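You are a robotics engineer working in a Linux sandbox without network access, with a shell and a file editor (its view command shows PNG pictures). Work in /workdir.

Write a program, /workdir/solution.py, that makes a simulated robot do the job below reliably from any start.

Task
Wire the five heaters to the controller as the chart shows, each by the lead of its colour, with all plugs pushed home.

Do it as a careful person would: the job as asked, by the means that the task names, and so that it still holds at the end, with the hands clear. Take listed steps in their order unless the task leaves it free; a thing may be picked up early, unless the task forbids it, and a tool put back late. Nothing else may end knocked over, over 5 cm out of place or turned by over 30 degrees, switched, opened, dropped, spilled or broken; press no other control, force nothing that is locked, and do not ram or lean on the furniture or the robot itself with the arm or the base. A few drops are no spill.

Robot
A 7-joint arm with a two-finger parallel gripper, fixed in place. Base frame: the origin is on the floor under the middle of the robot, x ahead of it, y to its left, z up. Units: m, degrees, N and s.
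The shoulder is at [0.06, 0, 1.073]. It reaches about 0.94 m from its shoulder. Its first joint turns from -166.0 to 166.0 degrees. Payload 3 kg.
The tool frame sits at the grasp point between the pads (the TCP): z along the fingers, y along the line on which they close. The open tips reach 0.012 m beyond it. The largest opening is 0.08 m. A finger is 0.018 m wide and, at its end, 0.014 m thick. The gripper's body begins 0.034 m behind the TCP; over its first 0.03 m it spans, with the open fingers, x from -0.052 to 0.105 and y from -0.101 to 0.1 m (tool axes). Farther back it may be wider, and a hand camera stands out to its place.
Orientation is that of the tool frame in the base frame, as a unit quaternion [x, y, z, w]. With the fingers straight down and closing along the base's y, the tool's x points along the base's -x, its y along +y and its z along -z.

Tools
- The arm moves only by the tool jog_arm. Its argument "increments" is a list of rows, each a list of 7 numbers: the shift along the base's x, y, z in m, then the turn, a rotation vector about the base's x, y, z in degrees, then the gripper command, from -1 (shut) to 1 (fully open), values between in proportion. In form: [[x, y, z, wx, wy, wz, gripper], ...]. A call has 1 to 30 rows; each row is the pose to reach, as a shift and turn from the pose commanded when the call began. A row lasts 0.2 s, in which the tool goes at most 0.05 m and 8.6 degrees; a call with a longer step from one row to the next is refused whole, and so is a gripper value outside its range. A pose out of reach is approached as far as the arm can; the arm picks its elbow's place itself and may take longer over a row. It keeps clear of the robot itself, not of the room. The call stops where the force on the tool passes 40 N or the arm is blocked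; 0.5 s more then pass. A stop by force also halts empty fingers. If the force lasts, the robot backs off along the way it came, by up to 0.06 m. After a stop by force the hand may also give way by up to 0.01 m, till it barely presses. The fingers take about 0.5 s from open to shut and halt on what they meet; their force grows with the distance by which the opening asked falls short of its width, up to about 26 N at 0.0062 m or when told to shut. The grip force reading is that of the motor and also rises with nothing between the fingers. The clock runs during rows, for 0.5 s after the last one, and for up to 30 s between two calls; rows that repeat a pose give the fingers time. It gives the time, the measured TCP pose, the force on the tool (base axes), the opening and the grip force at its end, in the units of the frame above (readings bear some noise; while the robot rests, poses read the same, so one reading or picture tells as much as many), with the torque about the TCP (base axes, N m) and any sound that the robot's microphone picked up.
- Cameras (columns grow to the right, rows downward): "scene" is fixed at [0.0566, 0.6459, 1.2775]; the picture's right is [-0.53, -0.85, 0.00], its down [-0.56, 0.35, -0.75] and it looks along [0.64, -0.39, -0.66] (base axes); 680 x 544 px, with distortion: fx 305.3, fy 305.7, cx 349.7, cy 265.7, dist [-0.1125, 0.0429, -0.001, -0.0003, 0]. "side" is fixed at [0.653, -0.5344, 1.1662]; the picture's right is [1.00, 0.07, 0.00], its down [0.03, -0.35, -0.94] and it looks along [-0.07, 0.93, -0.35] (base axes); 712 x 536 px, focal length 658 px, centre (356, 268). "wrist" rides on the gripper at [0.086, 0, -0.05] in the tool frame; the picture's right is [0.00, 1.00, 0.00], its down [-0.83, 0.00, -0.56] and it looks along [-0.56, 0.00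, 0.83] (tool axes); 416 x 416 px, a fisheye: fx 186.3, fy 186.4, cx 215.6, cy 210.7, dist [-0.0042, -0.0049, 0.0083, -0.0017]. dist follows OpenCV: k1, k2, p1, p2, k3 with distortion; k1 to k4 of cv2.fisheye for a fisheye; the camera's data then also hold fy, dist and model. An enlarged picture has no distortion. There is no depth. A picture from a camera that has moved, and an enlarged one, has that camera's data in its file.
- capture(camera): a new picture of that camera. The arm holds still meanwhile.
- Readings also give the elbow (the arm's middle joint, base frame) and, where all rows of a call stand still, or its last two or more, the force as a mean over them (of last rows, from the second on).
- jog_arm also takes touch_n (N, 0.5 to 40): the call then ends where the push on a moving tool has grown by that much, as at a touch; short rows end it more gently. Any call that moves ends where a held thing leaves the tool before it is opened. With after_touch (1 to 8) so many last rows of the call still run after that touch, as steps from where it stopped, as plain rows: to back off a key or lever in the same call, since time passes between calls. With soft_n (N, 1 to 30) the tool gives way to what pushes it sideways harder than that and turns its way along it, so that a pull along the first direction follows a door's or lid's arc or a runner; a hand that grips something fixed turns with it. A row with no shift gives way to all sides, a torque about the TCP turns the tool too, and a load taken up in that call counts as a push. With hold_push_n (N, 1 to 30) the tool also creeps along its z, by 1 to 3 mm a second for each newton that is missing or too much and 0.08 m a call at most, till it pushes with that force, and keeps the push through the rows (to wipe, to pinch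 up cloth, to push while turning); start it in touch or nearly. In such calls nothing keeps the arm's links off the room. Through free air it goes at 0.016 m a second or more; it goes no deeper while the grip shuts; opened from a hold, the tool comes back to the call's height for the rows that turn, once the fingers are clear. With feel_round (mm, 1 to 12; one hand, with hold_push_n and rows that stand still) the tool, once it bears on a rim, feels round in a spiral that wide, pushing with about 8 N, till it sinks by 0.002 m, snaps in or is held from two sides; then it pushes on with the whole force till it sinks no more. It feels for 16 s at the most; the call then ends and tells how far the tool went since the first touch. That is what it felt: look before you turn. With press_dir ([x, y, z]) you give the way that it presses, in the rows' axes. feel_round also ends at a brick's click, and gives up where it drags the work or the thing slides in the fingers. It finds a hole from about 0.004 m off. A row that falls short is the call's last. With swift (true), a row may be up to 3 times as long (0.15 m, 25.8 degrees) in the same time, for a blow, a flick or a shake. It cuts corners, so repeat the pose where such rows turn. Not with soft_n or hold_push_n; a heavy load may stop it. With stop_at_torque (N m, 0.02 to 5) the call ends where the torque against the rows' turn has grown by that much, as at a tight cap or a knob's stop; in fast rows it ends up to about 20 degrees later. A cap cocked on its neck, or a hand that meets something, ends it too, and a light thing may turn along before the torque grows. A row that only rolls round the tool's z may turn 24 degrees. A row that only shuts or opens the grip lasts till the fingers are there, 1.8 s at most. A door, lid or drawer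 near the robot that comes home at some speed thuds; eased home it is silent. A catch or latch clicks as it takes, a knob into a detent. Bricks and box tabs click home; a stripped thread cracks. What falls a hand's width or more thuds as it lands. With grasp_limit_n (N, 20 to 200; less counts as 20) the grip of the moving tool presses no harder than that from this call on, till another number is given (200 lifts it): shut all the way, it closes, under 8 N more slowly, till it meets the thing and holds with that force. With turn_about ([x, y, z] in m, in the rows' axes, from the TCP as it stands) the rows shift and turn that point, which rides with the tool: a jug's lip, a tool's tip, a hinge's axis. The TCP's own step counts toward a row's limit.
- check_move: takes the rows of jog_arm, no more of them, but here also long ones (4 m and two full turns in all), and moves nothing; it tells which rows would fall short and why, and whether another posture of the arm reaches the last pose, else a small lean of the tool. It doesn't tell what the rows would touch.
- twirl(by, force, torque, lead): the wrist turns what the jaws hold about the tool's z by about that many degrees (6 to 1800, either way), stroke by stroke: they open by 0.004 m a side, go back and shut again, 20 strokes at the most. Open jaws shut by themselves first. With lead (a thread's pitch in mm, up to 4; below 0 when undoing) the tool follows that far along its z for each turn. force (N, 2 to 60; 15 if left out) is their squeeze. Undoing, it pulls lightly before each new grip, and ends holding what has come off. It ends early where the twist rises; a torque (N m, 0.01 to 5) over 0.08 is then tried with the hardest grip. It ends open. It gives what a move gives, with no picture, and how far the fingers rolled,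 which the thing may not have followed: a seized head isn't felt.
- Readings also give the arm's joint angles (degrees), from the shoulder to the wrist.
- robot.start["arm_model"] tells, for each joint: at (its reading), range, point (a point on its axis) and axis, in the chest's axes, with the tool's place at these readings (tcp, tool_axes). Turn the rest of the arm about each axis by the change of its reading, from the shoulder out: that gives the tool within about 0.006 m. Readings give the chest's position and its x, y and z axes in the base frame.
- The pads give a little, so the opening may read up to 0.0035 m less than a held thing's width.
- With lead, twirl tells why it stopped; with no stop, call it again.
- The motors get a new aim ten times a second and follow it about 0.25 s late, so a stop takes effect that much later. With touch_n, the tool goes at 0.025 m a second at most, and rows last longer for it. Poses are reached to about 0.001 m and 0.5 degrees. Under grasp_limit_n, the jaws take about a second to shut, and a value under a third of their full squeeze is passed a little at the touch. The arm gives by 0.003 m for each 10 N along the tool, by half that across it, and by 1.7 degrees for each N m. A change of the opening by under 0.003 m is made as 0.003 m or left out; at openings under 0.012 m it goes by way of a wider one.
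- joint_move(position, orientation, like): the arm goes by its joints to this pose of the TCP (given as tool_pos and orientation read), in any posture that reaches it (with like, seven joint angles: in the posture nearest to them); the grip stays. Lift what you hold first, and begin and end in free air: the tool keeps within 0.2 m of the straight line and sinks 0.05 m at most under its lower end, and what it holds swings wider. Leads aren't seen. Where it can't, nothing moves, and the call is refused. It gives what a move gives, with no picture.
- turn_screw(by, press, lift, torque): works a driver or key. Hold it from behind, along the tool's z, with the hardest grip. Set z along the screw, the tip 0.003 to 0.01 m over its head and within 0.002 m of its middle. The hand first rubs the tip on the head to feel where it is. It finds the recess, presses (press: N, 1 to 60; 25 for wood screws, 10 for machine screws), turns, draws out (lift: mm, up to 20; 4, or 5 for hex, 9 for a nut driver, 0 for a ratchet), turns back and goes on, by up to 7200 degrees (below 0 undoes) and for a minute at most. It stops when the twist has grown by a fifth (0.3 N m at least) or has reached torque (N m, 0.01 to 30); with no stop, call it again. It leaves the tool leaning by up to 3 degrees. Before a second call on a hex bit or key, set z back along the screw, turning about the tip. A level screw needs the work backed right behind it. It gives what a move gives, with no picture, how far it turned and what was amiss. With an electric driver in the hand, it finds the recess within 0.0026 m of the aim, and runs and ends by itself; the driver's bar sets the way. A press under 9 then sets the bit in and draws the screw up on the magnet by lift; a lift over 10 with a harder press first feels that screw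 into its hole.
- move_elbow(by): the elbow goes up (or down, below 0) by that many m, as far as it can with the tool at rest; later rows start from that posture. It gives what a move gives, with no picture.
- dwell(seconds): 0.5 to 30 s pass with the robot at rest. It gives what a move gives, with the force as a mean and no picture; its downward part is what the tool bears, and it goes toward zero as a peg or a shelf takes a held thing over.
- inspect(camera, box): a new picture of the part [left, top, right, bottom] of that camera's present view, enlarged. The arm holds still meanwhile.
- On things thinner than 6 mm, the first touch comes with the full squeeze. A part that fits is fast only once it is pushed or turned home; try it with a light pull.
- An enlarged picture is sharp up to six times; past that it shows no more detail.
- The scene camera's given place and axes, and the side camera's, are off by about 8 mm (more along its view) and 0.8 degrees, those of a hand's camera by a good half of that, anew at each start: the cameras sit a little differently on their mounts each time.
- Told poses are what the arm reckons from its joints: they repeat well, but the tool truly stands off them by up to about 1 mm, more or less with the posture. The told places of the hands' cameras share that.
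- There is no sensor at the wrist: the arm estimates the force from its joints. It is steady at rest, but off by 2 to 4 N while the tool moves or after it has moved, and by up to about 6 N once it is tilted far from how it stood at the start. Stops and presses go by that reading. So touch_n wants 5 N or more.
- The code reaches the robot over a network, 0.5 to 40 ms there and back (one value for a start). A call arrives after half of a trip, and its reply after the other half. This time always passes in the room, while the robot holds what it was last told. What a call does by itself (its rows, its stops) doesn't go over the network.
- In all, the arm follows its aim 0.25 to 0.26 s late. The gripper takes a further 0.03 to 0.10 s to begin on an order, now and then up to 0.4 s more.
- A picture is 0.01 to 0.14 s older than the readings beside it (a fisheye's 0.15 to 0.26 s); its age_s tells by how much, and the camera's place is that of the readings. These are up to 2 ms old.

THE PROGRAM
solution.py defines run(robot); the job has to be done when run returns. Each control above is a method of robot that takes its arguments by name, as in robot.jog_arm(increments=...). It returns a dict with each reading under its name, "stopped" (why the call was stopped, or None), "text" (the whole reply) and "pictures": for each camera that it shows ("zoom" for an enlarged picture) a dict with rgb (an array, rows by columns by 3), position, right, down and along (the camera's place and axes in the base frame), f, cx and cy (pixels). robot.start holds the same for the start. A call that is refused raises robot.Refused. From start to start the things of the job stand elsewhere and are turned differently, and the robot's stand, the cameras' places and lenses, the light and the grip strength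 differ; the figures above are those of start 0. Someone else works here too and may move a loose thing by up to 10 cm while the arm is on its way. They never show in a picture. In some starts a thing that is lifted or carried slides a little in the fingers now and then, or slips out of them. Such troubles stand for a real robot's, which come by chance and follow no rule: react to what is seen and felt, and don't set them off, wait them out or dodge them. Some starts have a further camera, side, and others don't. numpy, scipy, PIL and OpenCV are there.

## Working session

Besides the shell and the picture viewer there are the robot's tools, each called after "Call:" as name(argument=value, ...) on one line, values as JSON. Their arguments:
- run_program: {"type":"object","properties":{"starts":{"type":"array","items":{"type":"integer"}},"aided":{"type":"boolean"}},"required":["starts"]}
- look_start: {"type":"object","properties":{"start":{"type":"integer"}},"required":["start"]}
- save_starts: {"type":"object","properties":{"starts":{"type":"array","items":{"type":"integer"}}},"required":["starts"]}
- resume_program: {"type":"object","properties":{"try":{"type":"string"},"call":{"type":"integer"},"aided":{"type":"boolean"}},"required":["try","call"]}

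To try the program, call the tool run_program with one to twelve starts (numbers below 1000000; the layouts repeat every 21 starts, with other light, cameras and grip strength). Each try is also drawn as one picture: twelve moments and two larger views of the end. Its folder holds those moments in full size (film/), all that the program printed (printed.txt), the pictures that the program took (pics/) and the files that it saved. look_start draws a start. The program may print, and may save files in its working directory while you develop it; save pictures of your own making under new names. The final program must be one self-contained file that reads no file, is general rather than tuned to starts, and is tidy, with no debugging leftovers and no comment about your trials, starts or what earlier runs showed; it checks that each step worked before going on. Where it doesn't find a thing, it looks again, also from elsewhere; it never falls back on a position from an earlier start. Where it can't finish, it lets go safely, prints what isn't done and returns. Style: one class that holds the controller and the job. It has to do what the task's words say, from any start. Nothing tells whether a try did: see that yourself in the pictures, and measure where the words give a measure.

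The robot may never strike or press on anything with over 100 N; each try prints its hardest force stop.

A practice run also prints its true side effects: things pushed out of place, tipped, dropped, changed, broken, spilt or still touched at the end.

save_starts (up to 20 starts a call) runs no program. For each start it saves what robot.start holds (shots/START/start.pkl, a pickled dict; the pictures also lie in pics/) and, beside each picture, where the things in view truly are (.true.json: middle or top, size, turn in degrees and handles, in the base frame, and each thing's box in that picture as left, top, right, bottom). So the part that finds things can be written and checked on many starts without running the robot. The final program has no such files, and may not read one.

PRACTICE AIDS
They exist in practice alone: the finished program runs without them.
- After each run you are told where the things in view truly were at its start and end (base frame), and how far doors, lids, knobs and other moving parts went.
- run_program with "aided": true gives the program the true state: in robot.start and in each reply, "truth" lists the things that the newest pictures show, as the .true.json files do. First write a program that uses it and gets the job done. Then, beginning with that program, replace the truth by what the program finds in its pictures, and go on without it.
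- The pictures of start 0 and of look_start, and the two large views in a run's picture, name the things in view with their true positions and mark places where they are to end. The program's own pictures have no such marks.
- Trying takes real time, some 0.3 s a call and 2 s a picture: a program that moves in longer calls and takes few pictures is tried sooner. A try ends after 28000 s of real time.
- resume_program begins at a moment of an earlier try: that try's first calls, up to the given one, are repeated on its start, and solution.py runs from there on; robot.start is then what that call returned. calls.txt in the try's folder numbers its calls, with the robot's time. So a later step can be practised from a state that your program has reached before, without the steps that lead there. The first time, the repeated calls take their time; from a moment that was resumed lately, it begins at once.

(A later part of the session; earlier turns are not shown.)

```bash
cd /workdir; ls dev runs; cat dev/build.sh; wc -l dev/*.py; cat dev/p1_head.py
```

```text
dev:
ba1.py
base.py
build.sh
c1.py
cal0.pkl
cov.py
debug.py
e1.py
e2.py
fitshow.py
geo.py
kin.py
lg.py
mont.py
p1_head.py
p1b_chart.py
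p1c_plugs.py
p2_arm.py
r1.py
resume.py
s1.py
t1.py
t2.py
t3.py
t4.py
x1.py
x2.py
x3.py
x4.py
x5.py
x6.py
x7.py
x8.py

runs:
002_start0
004_start0
005_start0
005_start14
005_start16
005_start18
005_start4
005_start8
006_start0
007_start0
008_start0
009_start0
010_start0
011_start12
011_start14
011_start15
011_start16
011_start5
011_start9
012_start0
013_start0
013_start5
#!/bin/bash
# build.sh [run call]: development build, optionally carrying the state of an earlier try at a call
cd /workdir
cat dev/p1_head.py dev/p1b_chart.py dev/p1c_plugs.py dev/p2_arm.py dev/fitshow.py dev/debug.py > solution.py
if [ -n "$1" ]; then python -c "
import pickle
print('STATE=',repr(pickle.load(open('runs/$1/log.pkl','rb'))['states'][$2]))" >> solution.py; fi
python -m pyflakes solution.py 2>/dev/null | head; python -c "compile(open('solution.py').read(),'s','exec')"
   41 dev/ba1.py
   57 dev/base.py
   26 dev/c1.py
   27 dev/cov.py
   81 dev/debug.py
   16 dev/e1.py
   44 dev/e2.py
    8 dev/fitshow.py
   37 dev/geo.py
   30 dev/kin.py
   14 dev/lg.py
   13 dev/mont.py
  272 dev/p1_head.py
   70 dev/p1b_chart.py
  166 dev/p1c_plugs.py
  581 dev/p2_arm.py
   13 dev/r1.py
   10 dev/resume.py
   36 dev/s1.py
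   14 dev/t1.py
   24 dev/t2.py
   30 dev/t3.py
   20 dev/t4.py
   19 dev/x1.py
   26 dev/x2.py
   23 dev/x3.py
    9 dev/x4.py
   11 dev/x5.py
   28 dev/x6.py
   18 dev/x7.py
    8 dev/x8.py
 1772 total
"""Wire five heaters to a controller with patch leads, as a chart shows."""
import itertools
from collections import Counter
from functools import partial
from types import SimpleNamespace as Record

import cv2
import numpy as np
from scipy.optimize import least_squares, linear_sum_assignment
from scipy.spatial.transform import Rotation

UP = np.array([0.0, 0.0, 1.0])
COLOURS = ("red", "yellow", "green", "blue", "black")
# Log RGB, less its mean, of the first four of them against the bench top.
TINTS = np.array([[0.59, -0.33, -0.26], [0.33, 0.19, -0.52], [-0.36, 0.33, 0.03], [-0.57, -0.09, 0.66]])
USUAL_BENCH_HEIGHT = 0.73   # only aims the first look; the height is measured afterwards

# The hand camera's place and axes (right, down, along) in the tool frame.
LENS = np.array([0.086, 0.0, -0.05])
LENS_AXES = np.array([[0.0, 1.0, 0.0], [-0.8266, 0.0, -0.5628], [-0.5628, 0.0, 0.8266]])

# A plug: barrel, metal pin ahead of it, black sleeve behind it. Lengths in m.
BARREL_R, BARREL_L = 0.0075, 0.032
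PIN_R, PIN_L = 0.003, 0.030
SLEEVE_R, SLEEVE_L = 0.0045, 0.010
CABLE_R, PLUG_TO_PLUG = 0.002, 0.57
HOLE_R, RING_R = 0.0035, 0.0097
HEATER_SOCKET_HEIGHT, CASE_HEIGHT, HEATER_HEIGHT = 0.030, 0.078, 0.098

FINGER_REACH = 0.012        # of the finger tips beyond the TCP
LEAN = 23                   # of the fingers towards a held plug's pin, so that the hand clears the heaters
CARRY_HEIGHT = 0.078        # of the TCP over the bench


class Trouble(Exception):
    """A step did not work."""


# ---------------------------------------------------------------- geometry

def unit(v):
    v = np.asarray(v, float)
    return v / np.linalg.norm(v, axis=-1, keepdims=True)


def level(v):
    """The horizontal unit vector that v points along."""
    return unit([v[0], v[1], 0.0])


def turned(v, degrees, axis=UP):
    return Rotation.from_rotvec(np.asarray(axis) * degrees, degrees=True).apply(v)


def angle_between(a, b):
    """The turn about the vertical from a to b, in degrees."""
    return np.degrees(np.arctan2(a[0] * b[1] - a[1] * b[0], a[0] * b[0] + a[1] * b[1]))


def hand_axes(heading, lean):
    """Tool axes with the camera looking along heading and the fingers leaning that way."""
    ahead = level(heading)
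    c, s = np.cos(np.radians(lean)), np.sin(np.radians(lean))
    x, z = -c * ahead - s * UP, s * ahead - c * UP
    return np.column_stack([x, np.cross(z, x), z])


def grid(origin, ex, ey, xs, ys):
    """Points of a plane as an array of rows (ys) by columns (xs) by 3."""
    return origin + np.asarray(xs)[None, :, None] * ex + np.asarray(ys)[:, None, None] * ey


def combinations(*values):
    return np.array(list(itertools.product(*values)), float)


def span(half, step):
    n = int(round(half / step))
    return np.arange(-n, n + 1) * step


# ---------------------------------------------------------------- pictures

def as_view(picture):
    return Record(rgb=picture["rgb"], place=np.array(picture["position"], float),
                  axes=np.array([picture[k] for k in ("right", "down", "along")], float),
                  f=np.array([picture["f"], picture.get("fy", picture["f"])]),
                  centre=np.array([picture["cx"], picture["cy"]]),
                  model=picture.get("model"), dist=picture.get("dist"))


def changed(record, **fields):
    return Record(**{**vars(record), **fields})


def remounted(view, mount):
    """A hand camera's view, with the shift and turn of its mount (camera axes) put right."""
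    return changed(view, place=view.place + mount[:3] @ view.axes,
                   axes=Rotation.from_rotvec(mount[3:]).as_matrix() @ view.axes)


def project(view, points):
    local = (np.asarray(points) - view.place) @ view.axes.T
    xy, z = local[..., :2], local[..., 2:]
    if view.model == "fisheye":
        r = np.linalg.norm(xy, axis=-1, keepdims=True) + 1e-12
        t = np.arctan2(r, z)
        xy = xy * t * np.polyval([*view.dist[3::-1], 1.0], np.minimum(t * t, 1.6)) / r
    else:
        xy = xy / np.maximum(z, 1e-3)
        if view.model:
            r2 = np.minimum((xy * xy).sum(-1, keepdims=True), 2.5)
            xy = xy * (1 + view.dist[0] * r2 + view.dist[1] * r2 * r2)
    return xy * view.f + view.centre


def rays(view, pixels):
    """Lines of sight of an enlarged (undistorted) picture."""
    xy = (np.asarray(pixels, float) - view.centre) / view.f
    return unit(np.concatenate([xy, np.ones_like(xy[..., :1])], -1) @ view.axes)


def on_plane(view, pixels, origin, normal):
    d = rays(view, pixels)
    return view.place + d * (((origin - view.place) @ normal) / (d @ normal))[..., None]


def triangulate(sightings):
    """The point nearest to the lines of sight of (view, pixel) pairs."""
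    across = [np.eye(3) - np.outer(rays(v, px), rays(v, px)) for v, px in sightings]
    return np.linalg.solve(sum(across), sum(a @ v.place for a, (v, _) in zip(across, sightings)))


def lookup(image, pixels):
    """Image values at pixels, an array of rows by columns by 2."""
    pixels = np.asarray(pixels, np.float32)
    return cv2.remap(image, pixels[..., 0], pixels[..., 1], cv2.INTER_LINEAR,
                     borderMode=cv2.BORDER_REPLICATE)


def inside(view, pixels):
    size = np.array(view.rgb.shape[1::-1])
    seen = ((pixels >= 0) & (pixels <= size - 1)).all(-1)
    if view.model == "fisheye":
        seen &= np.linalg.norm(pixels - view.centre, axis=-1) < 0.47 * size.min()
    return seen


def rectify(view, points):
    """The picture as it falls on a grid of points, and which of them it covers."""
    pixels = project(view, points)
    return lookup(view.rgb.astype(np.float32), pixels), inside(view, pixels)


def peaks(score, least, apart):
    """Local maxima of a score map as rows of (column, row, value), the best first."""
    top = cv2.dilate(score, np.ones((2 * apart + 1,) * 2, np.uint8))
    found = []
    for y, x in zip(*np.nonzero((score >= top) & (score > least))):
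        if 0 < y < score.shape[0] - 1 and 0 < x < score.shape[1] - 1:
            shift = [0.5 * (a - c) / min(a - 2 * b + c, -1e-9)
                     for a, b, c in (score[y, x - 1:x + 2], score[y - 1:y + 2, x])]
            found.append((x + shift[0], y + shift[1], score[y, x]))
    return np.array(sorted(found, key=lambda p: -p[2])).reshape(-1, 3)


def correlate(image, pattern):
    """Normalised correlation with an odd-sized pattern, at the image's own size."""
    rows, columns = pattern.shape[0] // 2, pattern.shape[1] // 2
    padded = cv2.copyMakeBorder(image, rows, rows, columns, columns, cv2.BORDER_REPLICATE)
    return cv2.matchTemplate(padded, pattern.astype(np.float32), cv2.TM_CCOEFF_NORMED)


# ---------------------------------------------------------------- finding the bench and sockets

def find_strands(view):
    """Long, thin red, green or blue lines on a light ground: (length, middle, direction)."""
    step = 0.003
    points = grid(USUAL_BENCH_HEIGHT * UP, *np.eye(3)[:2], span(1.1, step), span(1.1, step))
    image, seen = rectify(view, points)
    if not seen.any():
        return []
    ground = cv2.medianBlur(image.astype(np.uint8), 15).astype(np.float32)
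    tint = np.log(cv2.GaussianBlur(image, (0, 0), 0.8) + 8) - np.log(ground + 8)
    light = seen & (ground.mean(2) > 0.5 * np.percentile(image.mean(2)[seen], 97))
    strands = []
    for own, others in ((0, [1, 2]), (1, [0]), (2, [0])):
        mask = (light & (tint[..., own] > tint[..., others].max(2) + 0.07)
                & (tint[..., own] > tint.max(2) - 0.01) & (tint[..., others].mean(2) < -0.1))
        count, labels, stats, _ = cv2.connectedComponentsWithStats(
            cv2.dilate(mask.astype(np.uint8), np.ones((3, 3), np.uint8)))
        for k in range(1, count):
            length = np.hypot(*stats[k, 2:4]) * step
            if 0.38 < length < 0.8 and stats[k, 4] * step ** 2 / length < 0.03:
                line = points[labels == k]
                way = np.linalg.svd(line - line.mean(0), full_matrices=False)[2][0]
                strands.append((length, line.mean(0), way))
    return strands


def socket_pattern(step, ringed):
    """A socket face-on: a dark hole in a light plate, or in a light ring on black."""
    r = np.hypot(*np.meshgrid(*[span(0.012 if ringed else 0.007, step)] * 2))
    light = np.clip((r - HOLE_R) / step + 0.5, 0, 1)
    if ringed:
        light *= np.clip((RING_R - r) / step + 0.5, 0, 1)
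    return cv2.GaussianBlur(light.astype(np.float32), (0, 0), 0.0004 / step + 0.3)


def find_socket_row(view, near, inward, ringed):
    """Pixels of five evenly spaced sockets, left to right, on a face about at near."""
    step, right = 0.0008, np.cross(inward, UP)
    points = grid(near, right, UP, span(0.45, step), span(0.13, step))
    image, seen = rectify(view, points)
    grey = image.mean(2)
    rings, holes = (np.max([correlate(grey, socket_pattern(step / scale, kind))
                            for scale in (0.7, 0.85, 1.0, 1.2, 1.45)], 0) for kind in (True, False))
    score = rings if ringed else holes * (cv2.dilate(rings, np.ones((5, 5), np.uint8)) < 0.6)
    spots = peaks((score * seen).astype(np.float32), 0.6, 8)[:40]
    if len(spots) < 5:
        return None
    pixels = project(view, lookup(points.astype(np.float32), spots[None, :, :2])[0])
    flat = on_plane(view, pixels, near, UP)
    best, best_score = None, 0.0
    for a, b in itertools.permutations(range(len(spots)), 2):
        row = flat[b] - flat[a]
        if 0.13 < row @ right < 0.32 and abs(row @ inward) < 0.45 * (row @ right):
            off = np.linalg.norm(flat[a] + np.linspace(0, 1, 5)[:, None, None] * row - flat, axis=2)
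            members = off.argmin(1)
            if off.min(1).max() < 0.005 and spots[members, 2].sum() > best_score:
                best, best_score = pixels[members], spots[members, 2].sum()
    return best


def triangulate_row(sightings):
    """Five level, evenly spaced sockets that two (view, pixels) sightings agree on, or None."""
    for pair in itertools.combinations(sightings, 2):
        if np.linalg.norm(pair[0][0].place - pair[1][0].place) > 0.05:
            row = np.array([triangulate([(view, pixels[k]) for view, pixels in pair]) for k in range(5)])
            steps = np.diff(row, axis=0)
            if (max(np.abs(project(view, row) - pixels).max() for view, pixels in pair) < 3
                    and np.abs(steps - steps.mean(0)).max() < 0.005 and np.ptp(row[:, 2]) < 0.012
                    and 0.04 < np.linalg.norm(steps.mean(0)) < 0.07):
                return row
    return None


def find_socket(view, near, inward, ringed, within):
    """The pixel of the socket that lies within that distance of near, or None."""
    step = 0.00025
    offsets = span(within + 0.012, step)
    points = grid(near, np.cross(inward, UP), UP, offsets, offsets)
    image, seen = rectify(view, points)
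    close = np.linalg.norm(points - near, axis=2) < within + 0.001
    spots = peaks(correlate(image.mean(2), socket_pattern(step, ringed)), 0.72, 8)
    for x, y, _ in spots:
        if (close & seen)[int(y), int(x)]:
            return project(view, near + (x - len(offsets) // 2) * step * np.cross(inward, UP)
                           + (y - len(offsets) // 2) * step * UP)
    return None


def fit_mount(sightings, points):
    """The hand camera's mounting error and the points, from (view, index, pixel) sightings."""
    def residuals(x):
        moved = points + x[6:].reshape(-1, 3)
        misses = [project(remounted(view, x[:6]), moved[k]) - pixel for view, k, pixel in sightings]
        return np.concatenate([*misses, 0.3 * x[:3] / 0.004, 0.3 * x[3:6] / 0.008])

    fit = least_squares(residuals, np.zeros(6 + points.size), x_scale=1e-3, loss="soft_l1", f_scale=0.7)
    return fit.x[:6], points + fit.x[6:].reshape(-1, 3), np.median(np.abs(fit.fun))
```

```bash
cd /workdir; cat dev/p1b_chart.py dev/p1c_plugs.py
```

```text
# ---------------------------------------------------------------- reading the chart

def blobs(mask):
    """The connected parts of a mask as arrays of (column, row), the largest first."""
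    count, labels = cv2.connectedComponents(mask.astype(np.uint8), connectivity=4)
    return sorted((np.argwhere(labels == k)[:, ::-1] for k in range(1, count)), key=len, reverse=True)


def light_parts(grey):
    return grey > cv2.threshold(np.clip(grey, 0, 255).astype(np.uint8), 0, 255, cv2.THRESH_OTSU)[0]


def hull_mask(shape, pixels, shrink):
    mask = cv2.fillConvexPoly(np.zeros(shape, np.uint8), cv2.convexHull(pixels.astype(np.int32)), 1)
    return cv2.erode(mask, np.ones((2 * shrink + 1,) * 2, np.uint8), borderValue=0) > 0


def lettering(grey, last_sign=False):
    """The print on the light field of a picture, cut out and brought to a fixed size."""
    light = light_parts(grey)
    field = hull_mask(grey.shape, blobs(light)[0], 2)
    signs = blobs(field & ~light)
    signs = [s for s in signs if np.ptp(s[:, 1]) > 0.6 * np.ptp(signs[0][:, 1])]
    if not signs:
        raise Trouble("no print was found")
    ink = max(signs, key=lambda s: s[:, 0].max()) if last_sign else np.concatenate(signs)
    (left, top), (right, bottom) = ink.min(0), ink.max(0) + 1
    cut = cv2.GaussianBlur(cv2.resize(grey[top:bottom, left:right], (24 if last_sign else 96, 24)), (0, 0), 1.2)
    return unit((cut - cut.mean()).ravel())


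def pair_up(these, those):
    """For each of these letterings, the index of the one among those that reads the same."""
    likeness = np.array(these) @ np.array(those).T
    order = linear_sum_assignment(-likeness)[1]
    if (likeness.argmax(1) != order).any() or likeness.max(1).min() < 0.5:
        raise Trouble("the chart and the labels could not be matched")
    return order


def chart_rows(view):
    """The chart's rows as (colour, zone lettering, heater lettering)."""
    image = cv2.resize(view.rgb[::-1, ::-1], None, fx=2, fy=2, interpolation=cv2.INTER_CUBIC).astype(np.float32)
    white = np.percentile(image.reshape(-1, 3), 93, axis=0)
    light = (image / white).min(2) > 0.62
    for board in blobs(light)[:4]:
        width = np.ptp(board[:, 0])
        bars = [b for b in blobs(hull_mask(light.shape, board, 4) & ~light)
                if 0.25 * width < np.ptp(b[:, 0]) < 0.6 * width and np.ptp(b[:, 1]) < 0.3 * np.ptp(b[:, 0])]
        if len(bars) == len(COLOURS):
            break
    else:
        raise Trouble("the chart was not found")
    bars.sort(key=lambda b: b[:, 1].mean())
    ends = [[b[np.abs(b[:, 0] - edge) < 0.08 * np.ptp(b[:, 0])] for edge in (b[:, 0].min(), b[:, 0].max())]
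            for b in bars]
    paints = [np.median(image[e[:, 1], e[:, 0]], axis=0) / white for e in map(np.concatenate, ends)]
    colours = linear_sum_assignment(-colour_shares(np.array(paints)))[1]
    regular = np.array([(x, 80 * k + 46) for k in range(len(bars)) for x in (300, 660)], np.float32)
    warp = cv2.findHomography(np.array([e.mean(0) for pair in ends for e in pair]), regular)[0]
    sheet = cv2.warpPerspective(image.mean(2), warp, (960, 80 * len(bars)), borderMode=cv2.BORDER_REPLICATE)
    return [(COLOURS[c], lettering(row[:, 140:278], True), lettering(row[:, 682:]))
            for c, row in zip(colours, np.split(sheet, len(bars)))]


def label_above(view, socket, right, numbered):
    points = grid(socket, right, UP, span(0.011 if numbered else 0.0212, 0.0002), 0.0212 - span(0.0106, 0.0002))
    return lettering(rectify(view, points)[0].mean(2), numbered)


# ---------------------------------------------------------------- finding plugs

def colour_shares(ratios):
    """How far (0 to 1) each of COLOURS fits, for RGB values given as ratios to the bench top's."""
    logs = np.log(np.asarray(ratios, np.float32) + 0.04)
    bright = logs.mean(-1, keepdims=True)
    along = (logs - bright) @ unit(TINTS).T.astype(np.float32)
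    across = np.sqrt(np.maximum(((logs - bright) ** 2).sum(-1, keepdims=True) - along ** 2, 0))
    hues = np.clip(2.2 * (along - 0.8 * across) / np.linalg.norm(TINTS, axis=1) - [0.6, 0.8, 0.4, 0.65], 0, 1)
    hues[..., 1:2] *= np.clip((bright + 1.0) / 0.4, 0, 1)
    dark = np.clip((2.5 * np.minimum(along[..., 3:], 0.15) - bright - 0.65) / 0.3, 0, 1)
    return np.concatenate([hues, dark * (1 - hues.max(-1, keepdims=True))], -1).astype(np.float32)


def with_shares(view, ground):
    ratios = cv2.GaussianBlur(view.rgb.astype(np.float32), (0, 0), 0.6) / ground.astype(np.float32)
    shares = colour_shares(ratios)
    return changed(view, ratios=ratios, shares={c: shares[..., k].copy() for k, c in enumerate(COLOURS)})


# A plug from above, in mm from the barrel's middle towards the pin: where, what, how much it counts.
PLUG_PATTERN = ((combinations(range(-14, 15, 4), (-6, -3, 0, 3, 6)), "own", 1.0),
                (combinations(range(-14, 15, 7), (-13, -11, 11, 13)), "own", -0.6),
                (combinations((20, 23), (-6, -3, 3, 6)), "own", -0.4),
                (combinations((-23, -21), (-8, -6, 6, 8)), "own", -0.3),
                (combinations(range(24, 42, 4), (-1, 1)), "own", -0.2),
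                (combinations((-24, -22, -20), (-2, 0, 2)), "black", 0.25),
                (combinations((19, 21, 23), (-2, 0, 2)), "black", -0.15),
                (combinations(range(-40, -29, 3), (0,)), "own", 0.25))


def match_plug(own, black, spot):
    """The best fit of a plug near a spot of two maps with 1 mm pixels: (score, place, angle)."""
    angles = np.radians(np.arange(0, 360, 5))
    turns = np.array([[np.cos(angles), np.sin(angles)], [-np.sin(angles), np.cos(angles)]]).transpose(2, 0, 1)
    middles = spot + combinations(range(-10, 11, 2), (-1.5, 0, 1.5)) @ turns
    score = 0
    for points, kind, weight in PLUG_PATTERN:
        pixels = middles[:, :, None] + (points @ turns)[:, None]
        values = lookup(own if kind == "own" else black, pixels.reshape(len(angles), -1, 2))
        score = score + weight * values.reshape(pixels.shape[:3]).mean(2)
    k, m = np.unravel_index(score.argmax(), score.shape)
    return score[k, m], middles[k, m], angles[k]


def find_plugs(points, maps, colour):
    """Plugs of a colour, the clearest first, in colour maps that lie on a grid with 1 mm steps."""
    ex, ey = unit(points[0, 1] - points[0, 0]), unit(points[1, 0] - points[0, 0])
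    spots = peaks(cv2.GaussianBlur(maps[colour], (0, 0), 5), 0.45, 6)[:12]
    found = []
    for score, (x, y), angle in sorted((match_plug(maps[colour], maps["black"], s[:2]) for s in spots),
                                       key=lambda match: -match[0]):
        centre = points[0, 0] + 0.001 * (x * ex + y * ey)
        if score > 0.8 and all(np.linalg.norm(centre - plug.centre) > 0.02 for plug in found):
            found.append(Record(colour=colour, centre=centre, axis=np.cos(angle) * ex + np.sin(angle) * ey))
    return found


def find_cable(points, share):
    """Places along a cable in a colour map, each with the way that it runs there."""
    ridge = cv2.GaussianBlur(share, (0, 0), 1.5)
    found = []
    for y, x in sorted(np.argwhere(ridge > 0.4), key=lambda p: -ridge[p[0], p[1]]):
        if ridge[y, x] > 0:
            window = np.s_[max(y - 9, 0):y + 10, max(x - 9, 0):x + 10]
            near = points[window][share[window] > 0.4]
            ridge[window] = 0
            if len(near) > 30:
                _, spread, ways = np.linalg.svd(near - near.mean(0), full_matrices=False)
                if spread[0] > 2 * spread[1]:
                    found.append((near.mean(0), ways[0]))
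    return found


def frame_about(axis):
    """Rows: the axis, the level direction to its left, and the one above it."""
    left = unit(np.cross(UP, axis))
    return np.array([axis, left, np.cross(axis, left)])


def outline(view, centre, axis):
    """Points all along a barrel's outline (in its own frame), their pixels and outward normals."""
    turn = np.linspace(0, 2 * np.pi, 48, endpoint=False)
    rims = np.array([(x * BARREL_L / 2, BARREL_R * np.cos(a), BARREL_R * np.sin(a)) for x in (-1, 1) for a in turn])
    pixels = project(view, centre + rims @ frame_about(axis))
    hull = cv2.convexHull(pixels.astype(np.float32), returnPoints=False).ravel()
    hull = np.append(hull, hull[0])
    steps = np.diff(pixels[hull], axis=0)
    way = np.append(0, np.cumsum(np.linalg.norm(steps, axis=1)))
    at = np.linspace(0, way[-1], 90, endpoint=False)
    points, spots = (np.column_stack([np.interp(at, way, c) for c in table[hull].T]) for table in (rims, pixels))
    normals = unit(steps[np.searchsorted(way, at, "right") - 1])[:, ::-1] * [1, -1]
    return points, spots, normals * np.sign(((spots - spots.mean(0)) * normals).sum(1))[:, None]


def find_edges(view, colour, spots, normals, reach, width):
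    """Along each normal, the offset in pixels at which that colour ends, and how clear an edge it is."""
    step = width / 2
    offsets = span(reach + 3 * step, step)
    pixels = spots[:, None] + offsets[None, :, None] * normals[:, None]
    share, ratios = lookup(view.shares[colour], pixels), np.sqrt(lookup(view.ratios, pixels))
    change = np.linalg.norm(ratios[:, 4:-2] - ratios[:, 2:-4], axis=2)
    strength = change * np.clip(share[:, :-6] - share[:, 6:], 0, 1)
    best = (strength * (1 - 0.4 * (offsets[3:-3] / reach) ** 2)).argmax(1)
    near = np.abs(np.arange(change.shape[1]) - best[:, None]) <= 2
    weights = near * change ** 3 + 1e-12
    return weights @ offsets[3:-3] / weights.sum(1), np.clip(strength.max(1) / 0.1 - 0.3, 0, 1)


def fit_barrel(views, colour, centre, axis, slack):
    """Fit a barrel's outline to the pictures. slack: how far it may be along, aside and above the
    guess (m) and turned to the side and up (radians). Gives centre, axis and each picture's support."""
    frame, slack = frame_about(axis), np.array(slack)

    def pose(x):
        return centre + x[:3] @ frame, unit(np.append(1, x[3:]) @ frame)

    def misses(x, edges):
        middle, way = pose(x)
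        return [((project(view, middle + points @ frame_about(way)) - found) * normals).sum(1) / width
                for view, points, found, normals, _, width in edges]

    def residuals(x, edges):
        return np.concatenate([m * e[4] for m, e in zip(misses(x, edges), edges)] + [x / slack])

    x = np.zeros(5)
    for reach in (0.006, 0.004, 0.0025, 0.0015, 0.001):
        edges = []
        for view in views:
            scale = view.f[0] / np.linalg.norm(centre - view.place)
            width = max(1.2, 0.0003 * scale)
            points, spots, normals = outline(view, *pose(x))
            offsets, clear = find_edges(view, colour, spots, normals, max(reach * scale, 2 * width), width)
            edges.append((view, points, spots + offsets[:, None] * normals, normals, clear * inside(view, spots), width))
        x = least_squares(residuals, x, args=(edges,), x_scale=slack, loss="cauchy", f_scale=reach / 0.0015).x
    return *pose(x), [np.mean(e[4] * (np.abs(m) < 1.5)) for m, e in zip(misses(x, edges), edges)]


def sleeve_shows(view, centre, axis):
    """Whether the black sleeve is where it should be, so that the pin is at the other end."""
    points = centre + combinations((-0.024, -0.022, -0.02), (-0.0015, 0, 0.0015), (0.002,)) @ frame_about(axis)
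    return lookup(view.shares["black"], project(view, points)[None]).mean() > 0.5


# ---------------------------------------------------------------- room for the hand

def hand_points(width, gap):
    """The underside of the hand (tool frame) while its fingers go from a gap to a width."""
    tips = np.linspace(width / 2 + 0.001, gap / 2 + 0.014, 5)
    return np.concatenate([combinations(span(0.009, 0.0045), [*tips, *-tips], [FINGER_REACH]),
                           combinations((-0.009, 0.009), (-gap / 2 - 0.021, gap / 2 + 0.021), [-0.006]),
                           combinations((-0.018, 0.018), span(0.102, 0.017), [-0.035]),
                           combinations((-0.031, 0.031), span(0.102, 0.034), [-0.062]),
                           combinations([-0.053], span(0.03, 0.03), [-0.045]),
                           combinations((0.085, 0.1), span(0.018, 0.009), [-0.049])])


def top_of(plug, points):
    """How high a plug stands at each of the points, with a margin round it."""
    ahead = level(plug.axis)
    x, y = (points - plug.centre) @ ahead, (points - plug.centre) @ np.cross(UP, ahead)
    beyond = np.abs(x) - BARREL_L / 2 - 0.002
    radius = np.select([beyond < 0, (x > 0) & (beyond < PIN_L), beyond < SLEEVE_L], [BARREL_R, PIN_R, SLEEVE_R], -1)
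    return np.where(np.abs(y) < radius + 0.002, plug.centre[2] + x * plug.axis[2] + radius, 0)
```

```bash
cd /workdir; sed -n 1,300p dev/p2_arm.py
```

```text
class Wiring:
    """The arm's controller and the wiring job.

    Places on the bench are (right, inward, up) from the foot of the controller's middle socket.
    An end is a lead's colour and a side: 0 for the controller, 1 for the heater.
    """

    def __init__(self, robot):
        self.robot = robot
        self.reading = robot.start
        self.grip = 1.0
        self.settled = True
        self.heard = ""
        self.fisheye = as_view(robot.start["pictures"]["wrist"])
        self.mount = np.zeros(6)
        self.origin = self.right = self.inward = self.rows = None
        self.ground = self.edges = self.scene = None
        self.sockets, self.seated, self.setbacks = {}, set(), Counter()
        self.held = None

    # ------------------------------------------------------------ moving

    @property
    def tcp(self):
        return np.array(self.reading["tool_pos"], float)

    @property
    def axes(self):
        return Rotation.from_quat(self.reading["orientation"]).as_matrix()

    def place(self, right, inward, up=0.0):
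        return self.origin + right * self.right + inward * self.inward + up * UP

    def on_bench(self, points):
        return (points - self.origin) @ np.column_stack([self.right, self.inward, UP])

    def turn_to(self, axes):
        return Rotation.from_matrix(axes @ self.axes.T).as_rotvec(degrees=True)

    def jog(self, shift=(0, 0, 0), turn=(0, 0, 0), step=0.035, rest=0, **options):
        """Shift and turn the tool in even rows. With options, tells whether they ended the move."""
        change = np.concatenate([shift, turn]).astype(float)
        count = max(1, int(np.ceil(max(np.linalg.norm(shift) / step, np.linalg.norm(turn) / 7.5))))
        calls = -(-count // (30 - rest))
        count = -(-count // calls)
        rows = [[*map(float, change * k / count / calls), self.grip] for k in range(1, count + 1)]
        for _ in range(calls):
            self.reading = self.robot.jog_arm(increments=rows + rows[-1:] * rest, **options)
            self.heard += "".join(line for line in self.reading["text"].splitlines() if line.startswith("heard"))
            if self.reading["stopped"]:
                self.settled = False
                if not options:
                    raise Trouble("the arm was " + self.reading["stopped"])
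                return True
        self.settled = rest >= 2 and "out of reach" not in self.reading["text"]
        return False

    def move(self, place, axes, within=0.005, **options):
        touched = self.jog(place - self.tcp, self.turn_to(axes), **options)
        if not touched and np.linalg.norm(place - self.tcp) > within:
            raise Trouble("the arm fell short")

    def rise(self, height=CARRY_HEIGHT):
        missing = height - self.on_bench(self.tcp)[2]
        if missing > 0.003:
            self.jog(missing * UP, step=0.02)

    def set_gap(self, gap, now=True):
        self.grip = float(np.clip(gap / 0.04 - 1, -1, 1))
        if now:
            self.jog(rest=2)

    def reaches(self, place, axes):
        row = [*map(float, place - self.tcp), *map(float, self.turn_to(axes)), self.grip]
        return "would fall short" not in self.robot.check_move(increments=[row])["text"]

    # ------------------------------------------------------------ looking

    def enlarge(self, points):
        """An enlarged picture from the hand camera that takes in these points."""
        if not self.settled:
            self.reading, self.settled = self.robot.dwell(seconds=0.5), True
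        lens = remounted(changed(self.fisheye, place=self.tcp + self.axes @ LENS,
                                 axes=LENS_AXES @ self.axes.T), self.mount)
        pixels = project(lens, np.reshape(points, (-1, 3)))
        size = self.fisheye.rgb.shape[0]
        half = np.clip(np.ptp(pixels, axis=0).max() / 2 + 2, 24, size / 3)
        middle = np.clip((pixels.min(0) + pixels.max(0)) / 2, half, size - half)
        box = [int(round(edge)) for edge in (*(middle - half), *(middle + half))]
        reply = self.robot.inspect(camera="wrist", box=box)
        return remounted(as_view(reply["pictures"]["zoom"]), self.mount)

    def close_up(self, centre, size):
        return with_shares(self.enlarge(centre + size * np.concatenate([np.eye(3), -np.eye(3)])), self.ground)

    def aim(self, target, heading, lean, distance):
        """Put the hand camera at that distance, with the target on its axis."""
        axes = hand_axes(heading, lean)
        self.move(target - axes @ (LENS + distance * LENS_AXES[2]), axes, within=0.15, rest=2)

    # ------------------------------------------------------------ surveying

    def find_leads_roughly(self):
        """The middle of the leads, and the way across them that points away from the robot."""
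        strands = [s for name in ("scene", "wrist") for s in find_strands(as_view(self.robot.start["pictures"][name]))]
        first = level(self.tcp)
        for bearing in (0, 40, -40, 80, -80, None):
            groups = [[s for s in strands if abs(s[2] @ way) > 0.95] for _, _, way in strands]
            group = max(groups, key=lambda g: sum(s[0] for s in g), default=[])
            if len(group) >= 2:
                middle = np.median([s[1] for s in group], axis=0)
                across = [np.cross(UP, s[2]) for s in group]
                return middle, level(sum(a * np.sign(a @ middle) for a in across))
            if bearing is not None:
                heading = turned(first, bearing)
                self.move(0.5 * heading + max(self.tcp[2], 1.05) * UP, hand_axes(heading, 0), rest=2)
                strands += find_strands(as_view(self.robot.capture(camera="wrist")["pictures"]["wrist"]))
        raise Trouble("the leads were not found")

    def find_rows_roughly(self, middle, inward):
        """The controller's and the heaters' sockets to about 1 cm, by triangulation."""
        right = np.cross(inward, UP)
        near = middle + 0.19 * inward + 0.03 * UP
        seen = ([], [])
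        for aside, lean, distance in ((-0.07, 22, 0.36), (0.07, 22, 0.36), (-0.18, 25, 0.33), (0.18, 25, 0.33),
                                      (0.0, 15, 0.42), (-0.25, 18, 0.3), (0.25, 18, 0.3)):
            self.aim(near + aside * right, inward, lean, distance)
            for side in (-1, 1):
                view = self.enlarge(grid(near + 0.16 * side * right, right, UP, (-0.24, 0.24), (-0.05, 0.05)))
                for ringed, sightings in enumerate(seen):
                    pixels = find_socket_row(view, near, inward, ringed)
                    if pixels is not None:
                        sightings.insert(0, (view, pixels))
            rows = [triangulate_row(sightings) for sightings in seen]
            if all(row is not None for row in rows):
                between = rows[1][2] - rows[0][2]
                if abs(between[2]) < 0.025 and np.linalg.norm(between) > 0.25:
                    return rows
        raise Trouble("the sockets were not found")

    def measure_rows(self, rows):
        """Measure the sockets from several sides, which also tells how the camera is mounted."""
        self.mount, sightings = np.zeros(6), []
        for ringed, row in enumerate(rows):
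            right = level(row[4] - row[0])
            inward = np.cross(UP, right)
            for swing, lean, aside in ((0, 25, 0), (-38, 30, 0), (0, 15, -0.075),
                                       (0, -10, 0), (0, 15, 0.075), (38, 5, 0)):
                self.aim(row[2] + aside * right, turned(inward, swing), lean, 0.215)
                view = self.enlarge(grid(row[2], right, UP, (-0.135, 0.135), (-0.02, 0.04)))
                for k, socket in enumerate(row):
                    pixel = find_socket(view, socket, inward, ringed, 0.018)
                    if pixel is not None:
                        sightings.append((view, 5 * ringed + k, pixel))
        if min(sum(s[1] == k for s in sightings) for k in range(10)) < 3:
            raise Trouble("a socket could not be measured")
        mount, sockets, miss = fit_mount(sightings, np.concatenate(rows))
        if miss > 1.0:
            raise Trouble("the views of the sockets do not agree")
        self.mount, self.rows = mount, sockets.reshape(2, 5, 3)
        self.right = level(sum(row[4] - row[0] for row in self.rows))
        self.inward = np.cross(UP, self.right)
        self.origin = np.append(self.rows[0, 2, :2], self.rows[1, :, 2].mean() - HEATER_SOCKET_HEIGHT)

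    def read_chart(self, aside):
        """Which two sockets each lead joins, from the chart and the labels over the sockets."""
        labels = {}
        for side in (1, 0):
            self.aim(self.rows[side, 2] + aside * self.right, self.inward, 27, 0.21)
            view = self.enlarge(grid(self.rows[side, 2], self.right, UP, (-0.14, 0.14), (0, 0.035)))
            labels[side] = [label_above(view, socket, self.right, side == 0) for socket in self.rows[side]]
        behind = self.rows.mean((0, 1)) + 0.19 * self.inward + 0.15 * UP
        self.aim(behind + aside * self.right, self.inward, 42, 0.45)
        colours, *printed = zip(*chart_rows(self.enlarge(grid(behind, self.right, UP, (-0.25, 0.25), (-0.13, 0.13)))))
        self.sockets = {(colour, side): self.rows[side, k] for side in (0, 1)
                        for colour, k in zip(colours, pair_up(printed[side], labels[side]))}

    def survey(self):
        rough = self.find_leads_roughly()
        for aside in (0.0, 0.025, -0.025, None):
            try:
                if self.rows is None:
                    self.measure_rows(self.find_rows_roughly(rough[0] + (aside or 0) * rough[1], rough[1]))
                return self.read_chart(aside or 0)
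            except Trouble:
                if aside is None:
                    raise
                self.jog(0.05 * UP)

    def look_over_bench(self):
        """Map the leads from above and find the loose plugs."""
        self.rise()
        self.set_gap(0.08, now=False)
        ends = self.on_bench(self.rows.reshape(-1, 3))[:, 0]
        stations = np.linspace(ends.min() - 0.04, ends.max() + 0.02, 3)
        views = {}
        for station in stations[::1 if self.on_bench(self.tcp)[0] < stations[1] else -1]:
            middle = self.place(station, -0.125)
            self.aim(middle, self.inward, -8, 0.33)
            views[station] = self.enlarge(grid(middle, self.right, self.inward, (-0.18, 0.18), (-0.18, 0.14)))
        along = np.arange(stations[0] - 0.22, stations[-1] + 0.22, 0.001)
        points = grid(self.place(0, 0, BARREL_R), self.right, self.inward, along, np.arange(-0.34, 0.004, 0.001))
        nearest = np.abs(along[:, None] - stations).argmin(1)
        image = np.concatenate([rectify(views[s], points[:, nearest == k])[0] for k, s in enumerate(stations)], 1)
        right, inward, _ = self.on_bench(points).transpose(2, 0, 1)
        if self.ground is None:
            self.ground = np.median(image[(inward > -0.2) & (inward < -0.03)], axis=0)
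            logs = np.log(image / self.ground + 0.04)
            top = (np.ptp(logs, axis=2) < 0.15) & (logs.mean(2) > -0.5)
            self.edges = Record(front=inward[top.mean(1) > 0.4].min(), left=along[top.mean(0) > 0.4].min(),
                                right=along[top.mean(0) > 0.4].max())
        shares = colour_shares(image / self.ground)
        outside = np.max([self.edges.left - right, right - self.edges.right, self.edges.front - inward], 0)
        shares[outside > 0.04] = 0
        shares[(outside > -0.003) | (inward > -0.008), -1] = 0
        maps = {colour: shares[..., k].copy() for k, colour in enumerate(COLOURS)}
        self.scene = Record(points=points, maps=maps, views=views, plugs=[])
        for colour in COLOURS:
            self.scene.plugs += self.name_ends(colour, find_plugs(points, maps, colour))

    def name_ends(self, colour, plugs):
        """The loose ones among a colour's plugs, each with the end that it is to be."""
        open_ends = [(colour, side) for side in (0, 1) if (colour, side) not in self.seated]
        taken = [self.sockets[colour, side] for side in (0, 1) if (colour, side) in self.seated]
        plugs = [p for p in plugs if all(np.linalg.norm((p.centre - s)[:2]) > 0.03 for s in taken)][:len(open_ends)]
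        cost = np.array([[np.sum((p.centre - self.sockets[end]) ** 2) for end in open_ends] for p in plugs])
        if not plugs:
            return []
        return [changed(plugs[i], end=open_ends[k]) for i, k in zip(*linear_sum_assignment(cost))]

    def look_closely(self, plug, grip):
        """Measure a plug from just above a grip on it, together with the picture from above."""
        self.set_gap(grip.gap, now=False)
        self.move(grip.tcp + 0.065 * UP, grip.axes, rest=2)
        above = min(self.scene.views.items(), key=lambda v: abs(v[0] - self.on_bench(plug.centre)[0]))[1]
        views = [self.close_up(plug.centre, 0.035), with_shares(above, self.ground)]
        sight = (above.place - plug.centre) / (above.place - plug.centre)[2]
        fits = [fit_barrel(views, plug.colour, plug.centre + up * sight, plug.axis, (0.004, 0.004, 0.004, 0.15, 0.1))
                for up in (0, 0.005, 0.01, 0.016)]
        centre, axis, support = max(fits, key=lambda fit: fit[2][0] + 0.5 * fit[2][1])
        self.note("close", plug.colour, views, centre, axis, support)
        if support[0] < 0.4 or support[1] < 0.2 or not sleeve_shows(views[0], centre, axis):
            raise Trouble(f"the {plug.colour} plug is not where it was seen")
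        plug.centre, plug.axis = centre, axis

    def note(self, *what):
        pass

    # ------------------------------------------------------------ planning grips

    def home_of(self, end):
        return Record(centre=self.sockets[end] - BARREL_L / 2 * self.inward, axis=self.inward)

    def fixed_overlap(self, points):
        """How deep the points dip into the controller, the heaters or what stands beside the bench."""
        right, inward, up = self.on_bench(points).T
        first, last = np.sort(self.on_bench(self.rows.reshape(-1, 3))[:, 0])[[0, -1]]
        row = (right > first - 0.04) & (right < last + 0.03)
        beside = (right < self.edges.left - 0.03) | (right > self.edges.right + 0.03) | (inward > 0.11)
        tops = np.select([beside, row & (inward > 0.008), row & (inward > -0.003)],
                         [0.2, HEATER_HEIGHT, CASE_HEIGHT], -1)
        return (tops - up).max()

    def plug_overlap(self, points, spared=None):
        others = [p for p in self.scene.plugs if p.end != spared] + [self.home_of(end) for end in self.seated]
        return max([(top_of(p, points) - points[:, 2]).max() for p in others], default=-1)

    def clutter(self, points, spared=None):
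        """How much of the points is covered by leads, apart from those of one colour."""
        pixels = (self.on_bench(points) - self.on_bench(self.scene.points[0, 0]))[None, :, :2] / 0.001
        return sum(lookup(share, pixels).mean() for colour, share in self.scene.maps.items() if colour != spared)

    def rated(self, grip, spared):
        """The grip with what obstacles add to its cost."""
        points = grip.tcp + hand_points(grip.width, grip.gap) @ grip.axes.T
        overlap = self.plug_overlap(points, spared)
        walled = self.fixed_overlap(points) > 0
        blocked = walled or overlap > 0.003 or abs(angle_between(self.inward, -grip.axes[:, 0])) > 140
        return changed(grip, walled=walled, cost=np.inf if blocked else grip.cost + 700 * max(overlap, 0))

    def barrel_grips(self, plug):
        """Grips across the barrel with the pin ahead, fit for plugging it in."""
        frame = frame_about(plug.axis)
        axes = hand_axes(plug.axis, LEAN + np.clip(np.degrees(plug.axis[2]), -8, 5))
        grips = []
        for back, gap in itertools.product((0.003, 0.007), (0.028, 0.022)):
            spot = plug.centre - back * plug.axis
            sides = np.arange(0.011, gap / 2 + 0.015, 0.002)
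            beside = self.clutter(spot + combinations(span(0.006, 0.003), [*sides, *-sides], [0]) @ frame) > 0.04
            over = self.clutter(spot + combinations(span(0.012, 0.002), (-0.003, 0, 0.003), [0]) @ frame, plug.colour)
            cost = 1.0 * beside + 20 * max(over - 0.03, 0) + 40 * back + 40 * (0.028 - gap)
            grips.append(self.rated(Record(kind="barrel", tcp=spot + (0.0115 if beside else 0.0085) * UP, axes=axes,
                                           gap=gap, width=2 * BARREL_R, early=0.001 if beside else 0.004, cost=cost),
                                    plug.end))
        return grips

    def lengthwise_grips(self, plug):
        """Grips on the barrel's two faces, which need no room beside the plug."""
```

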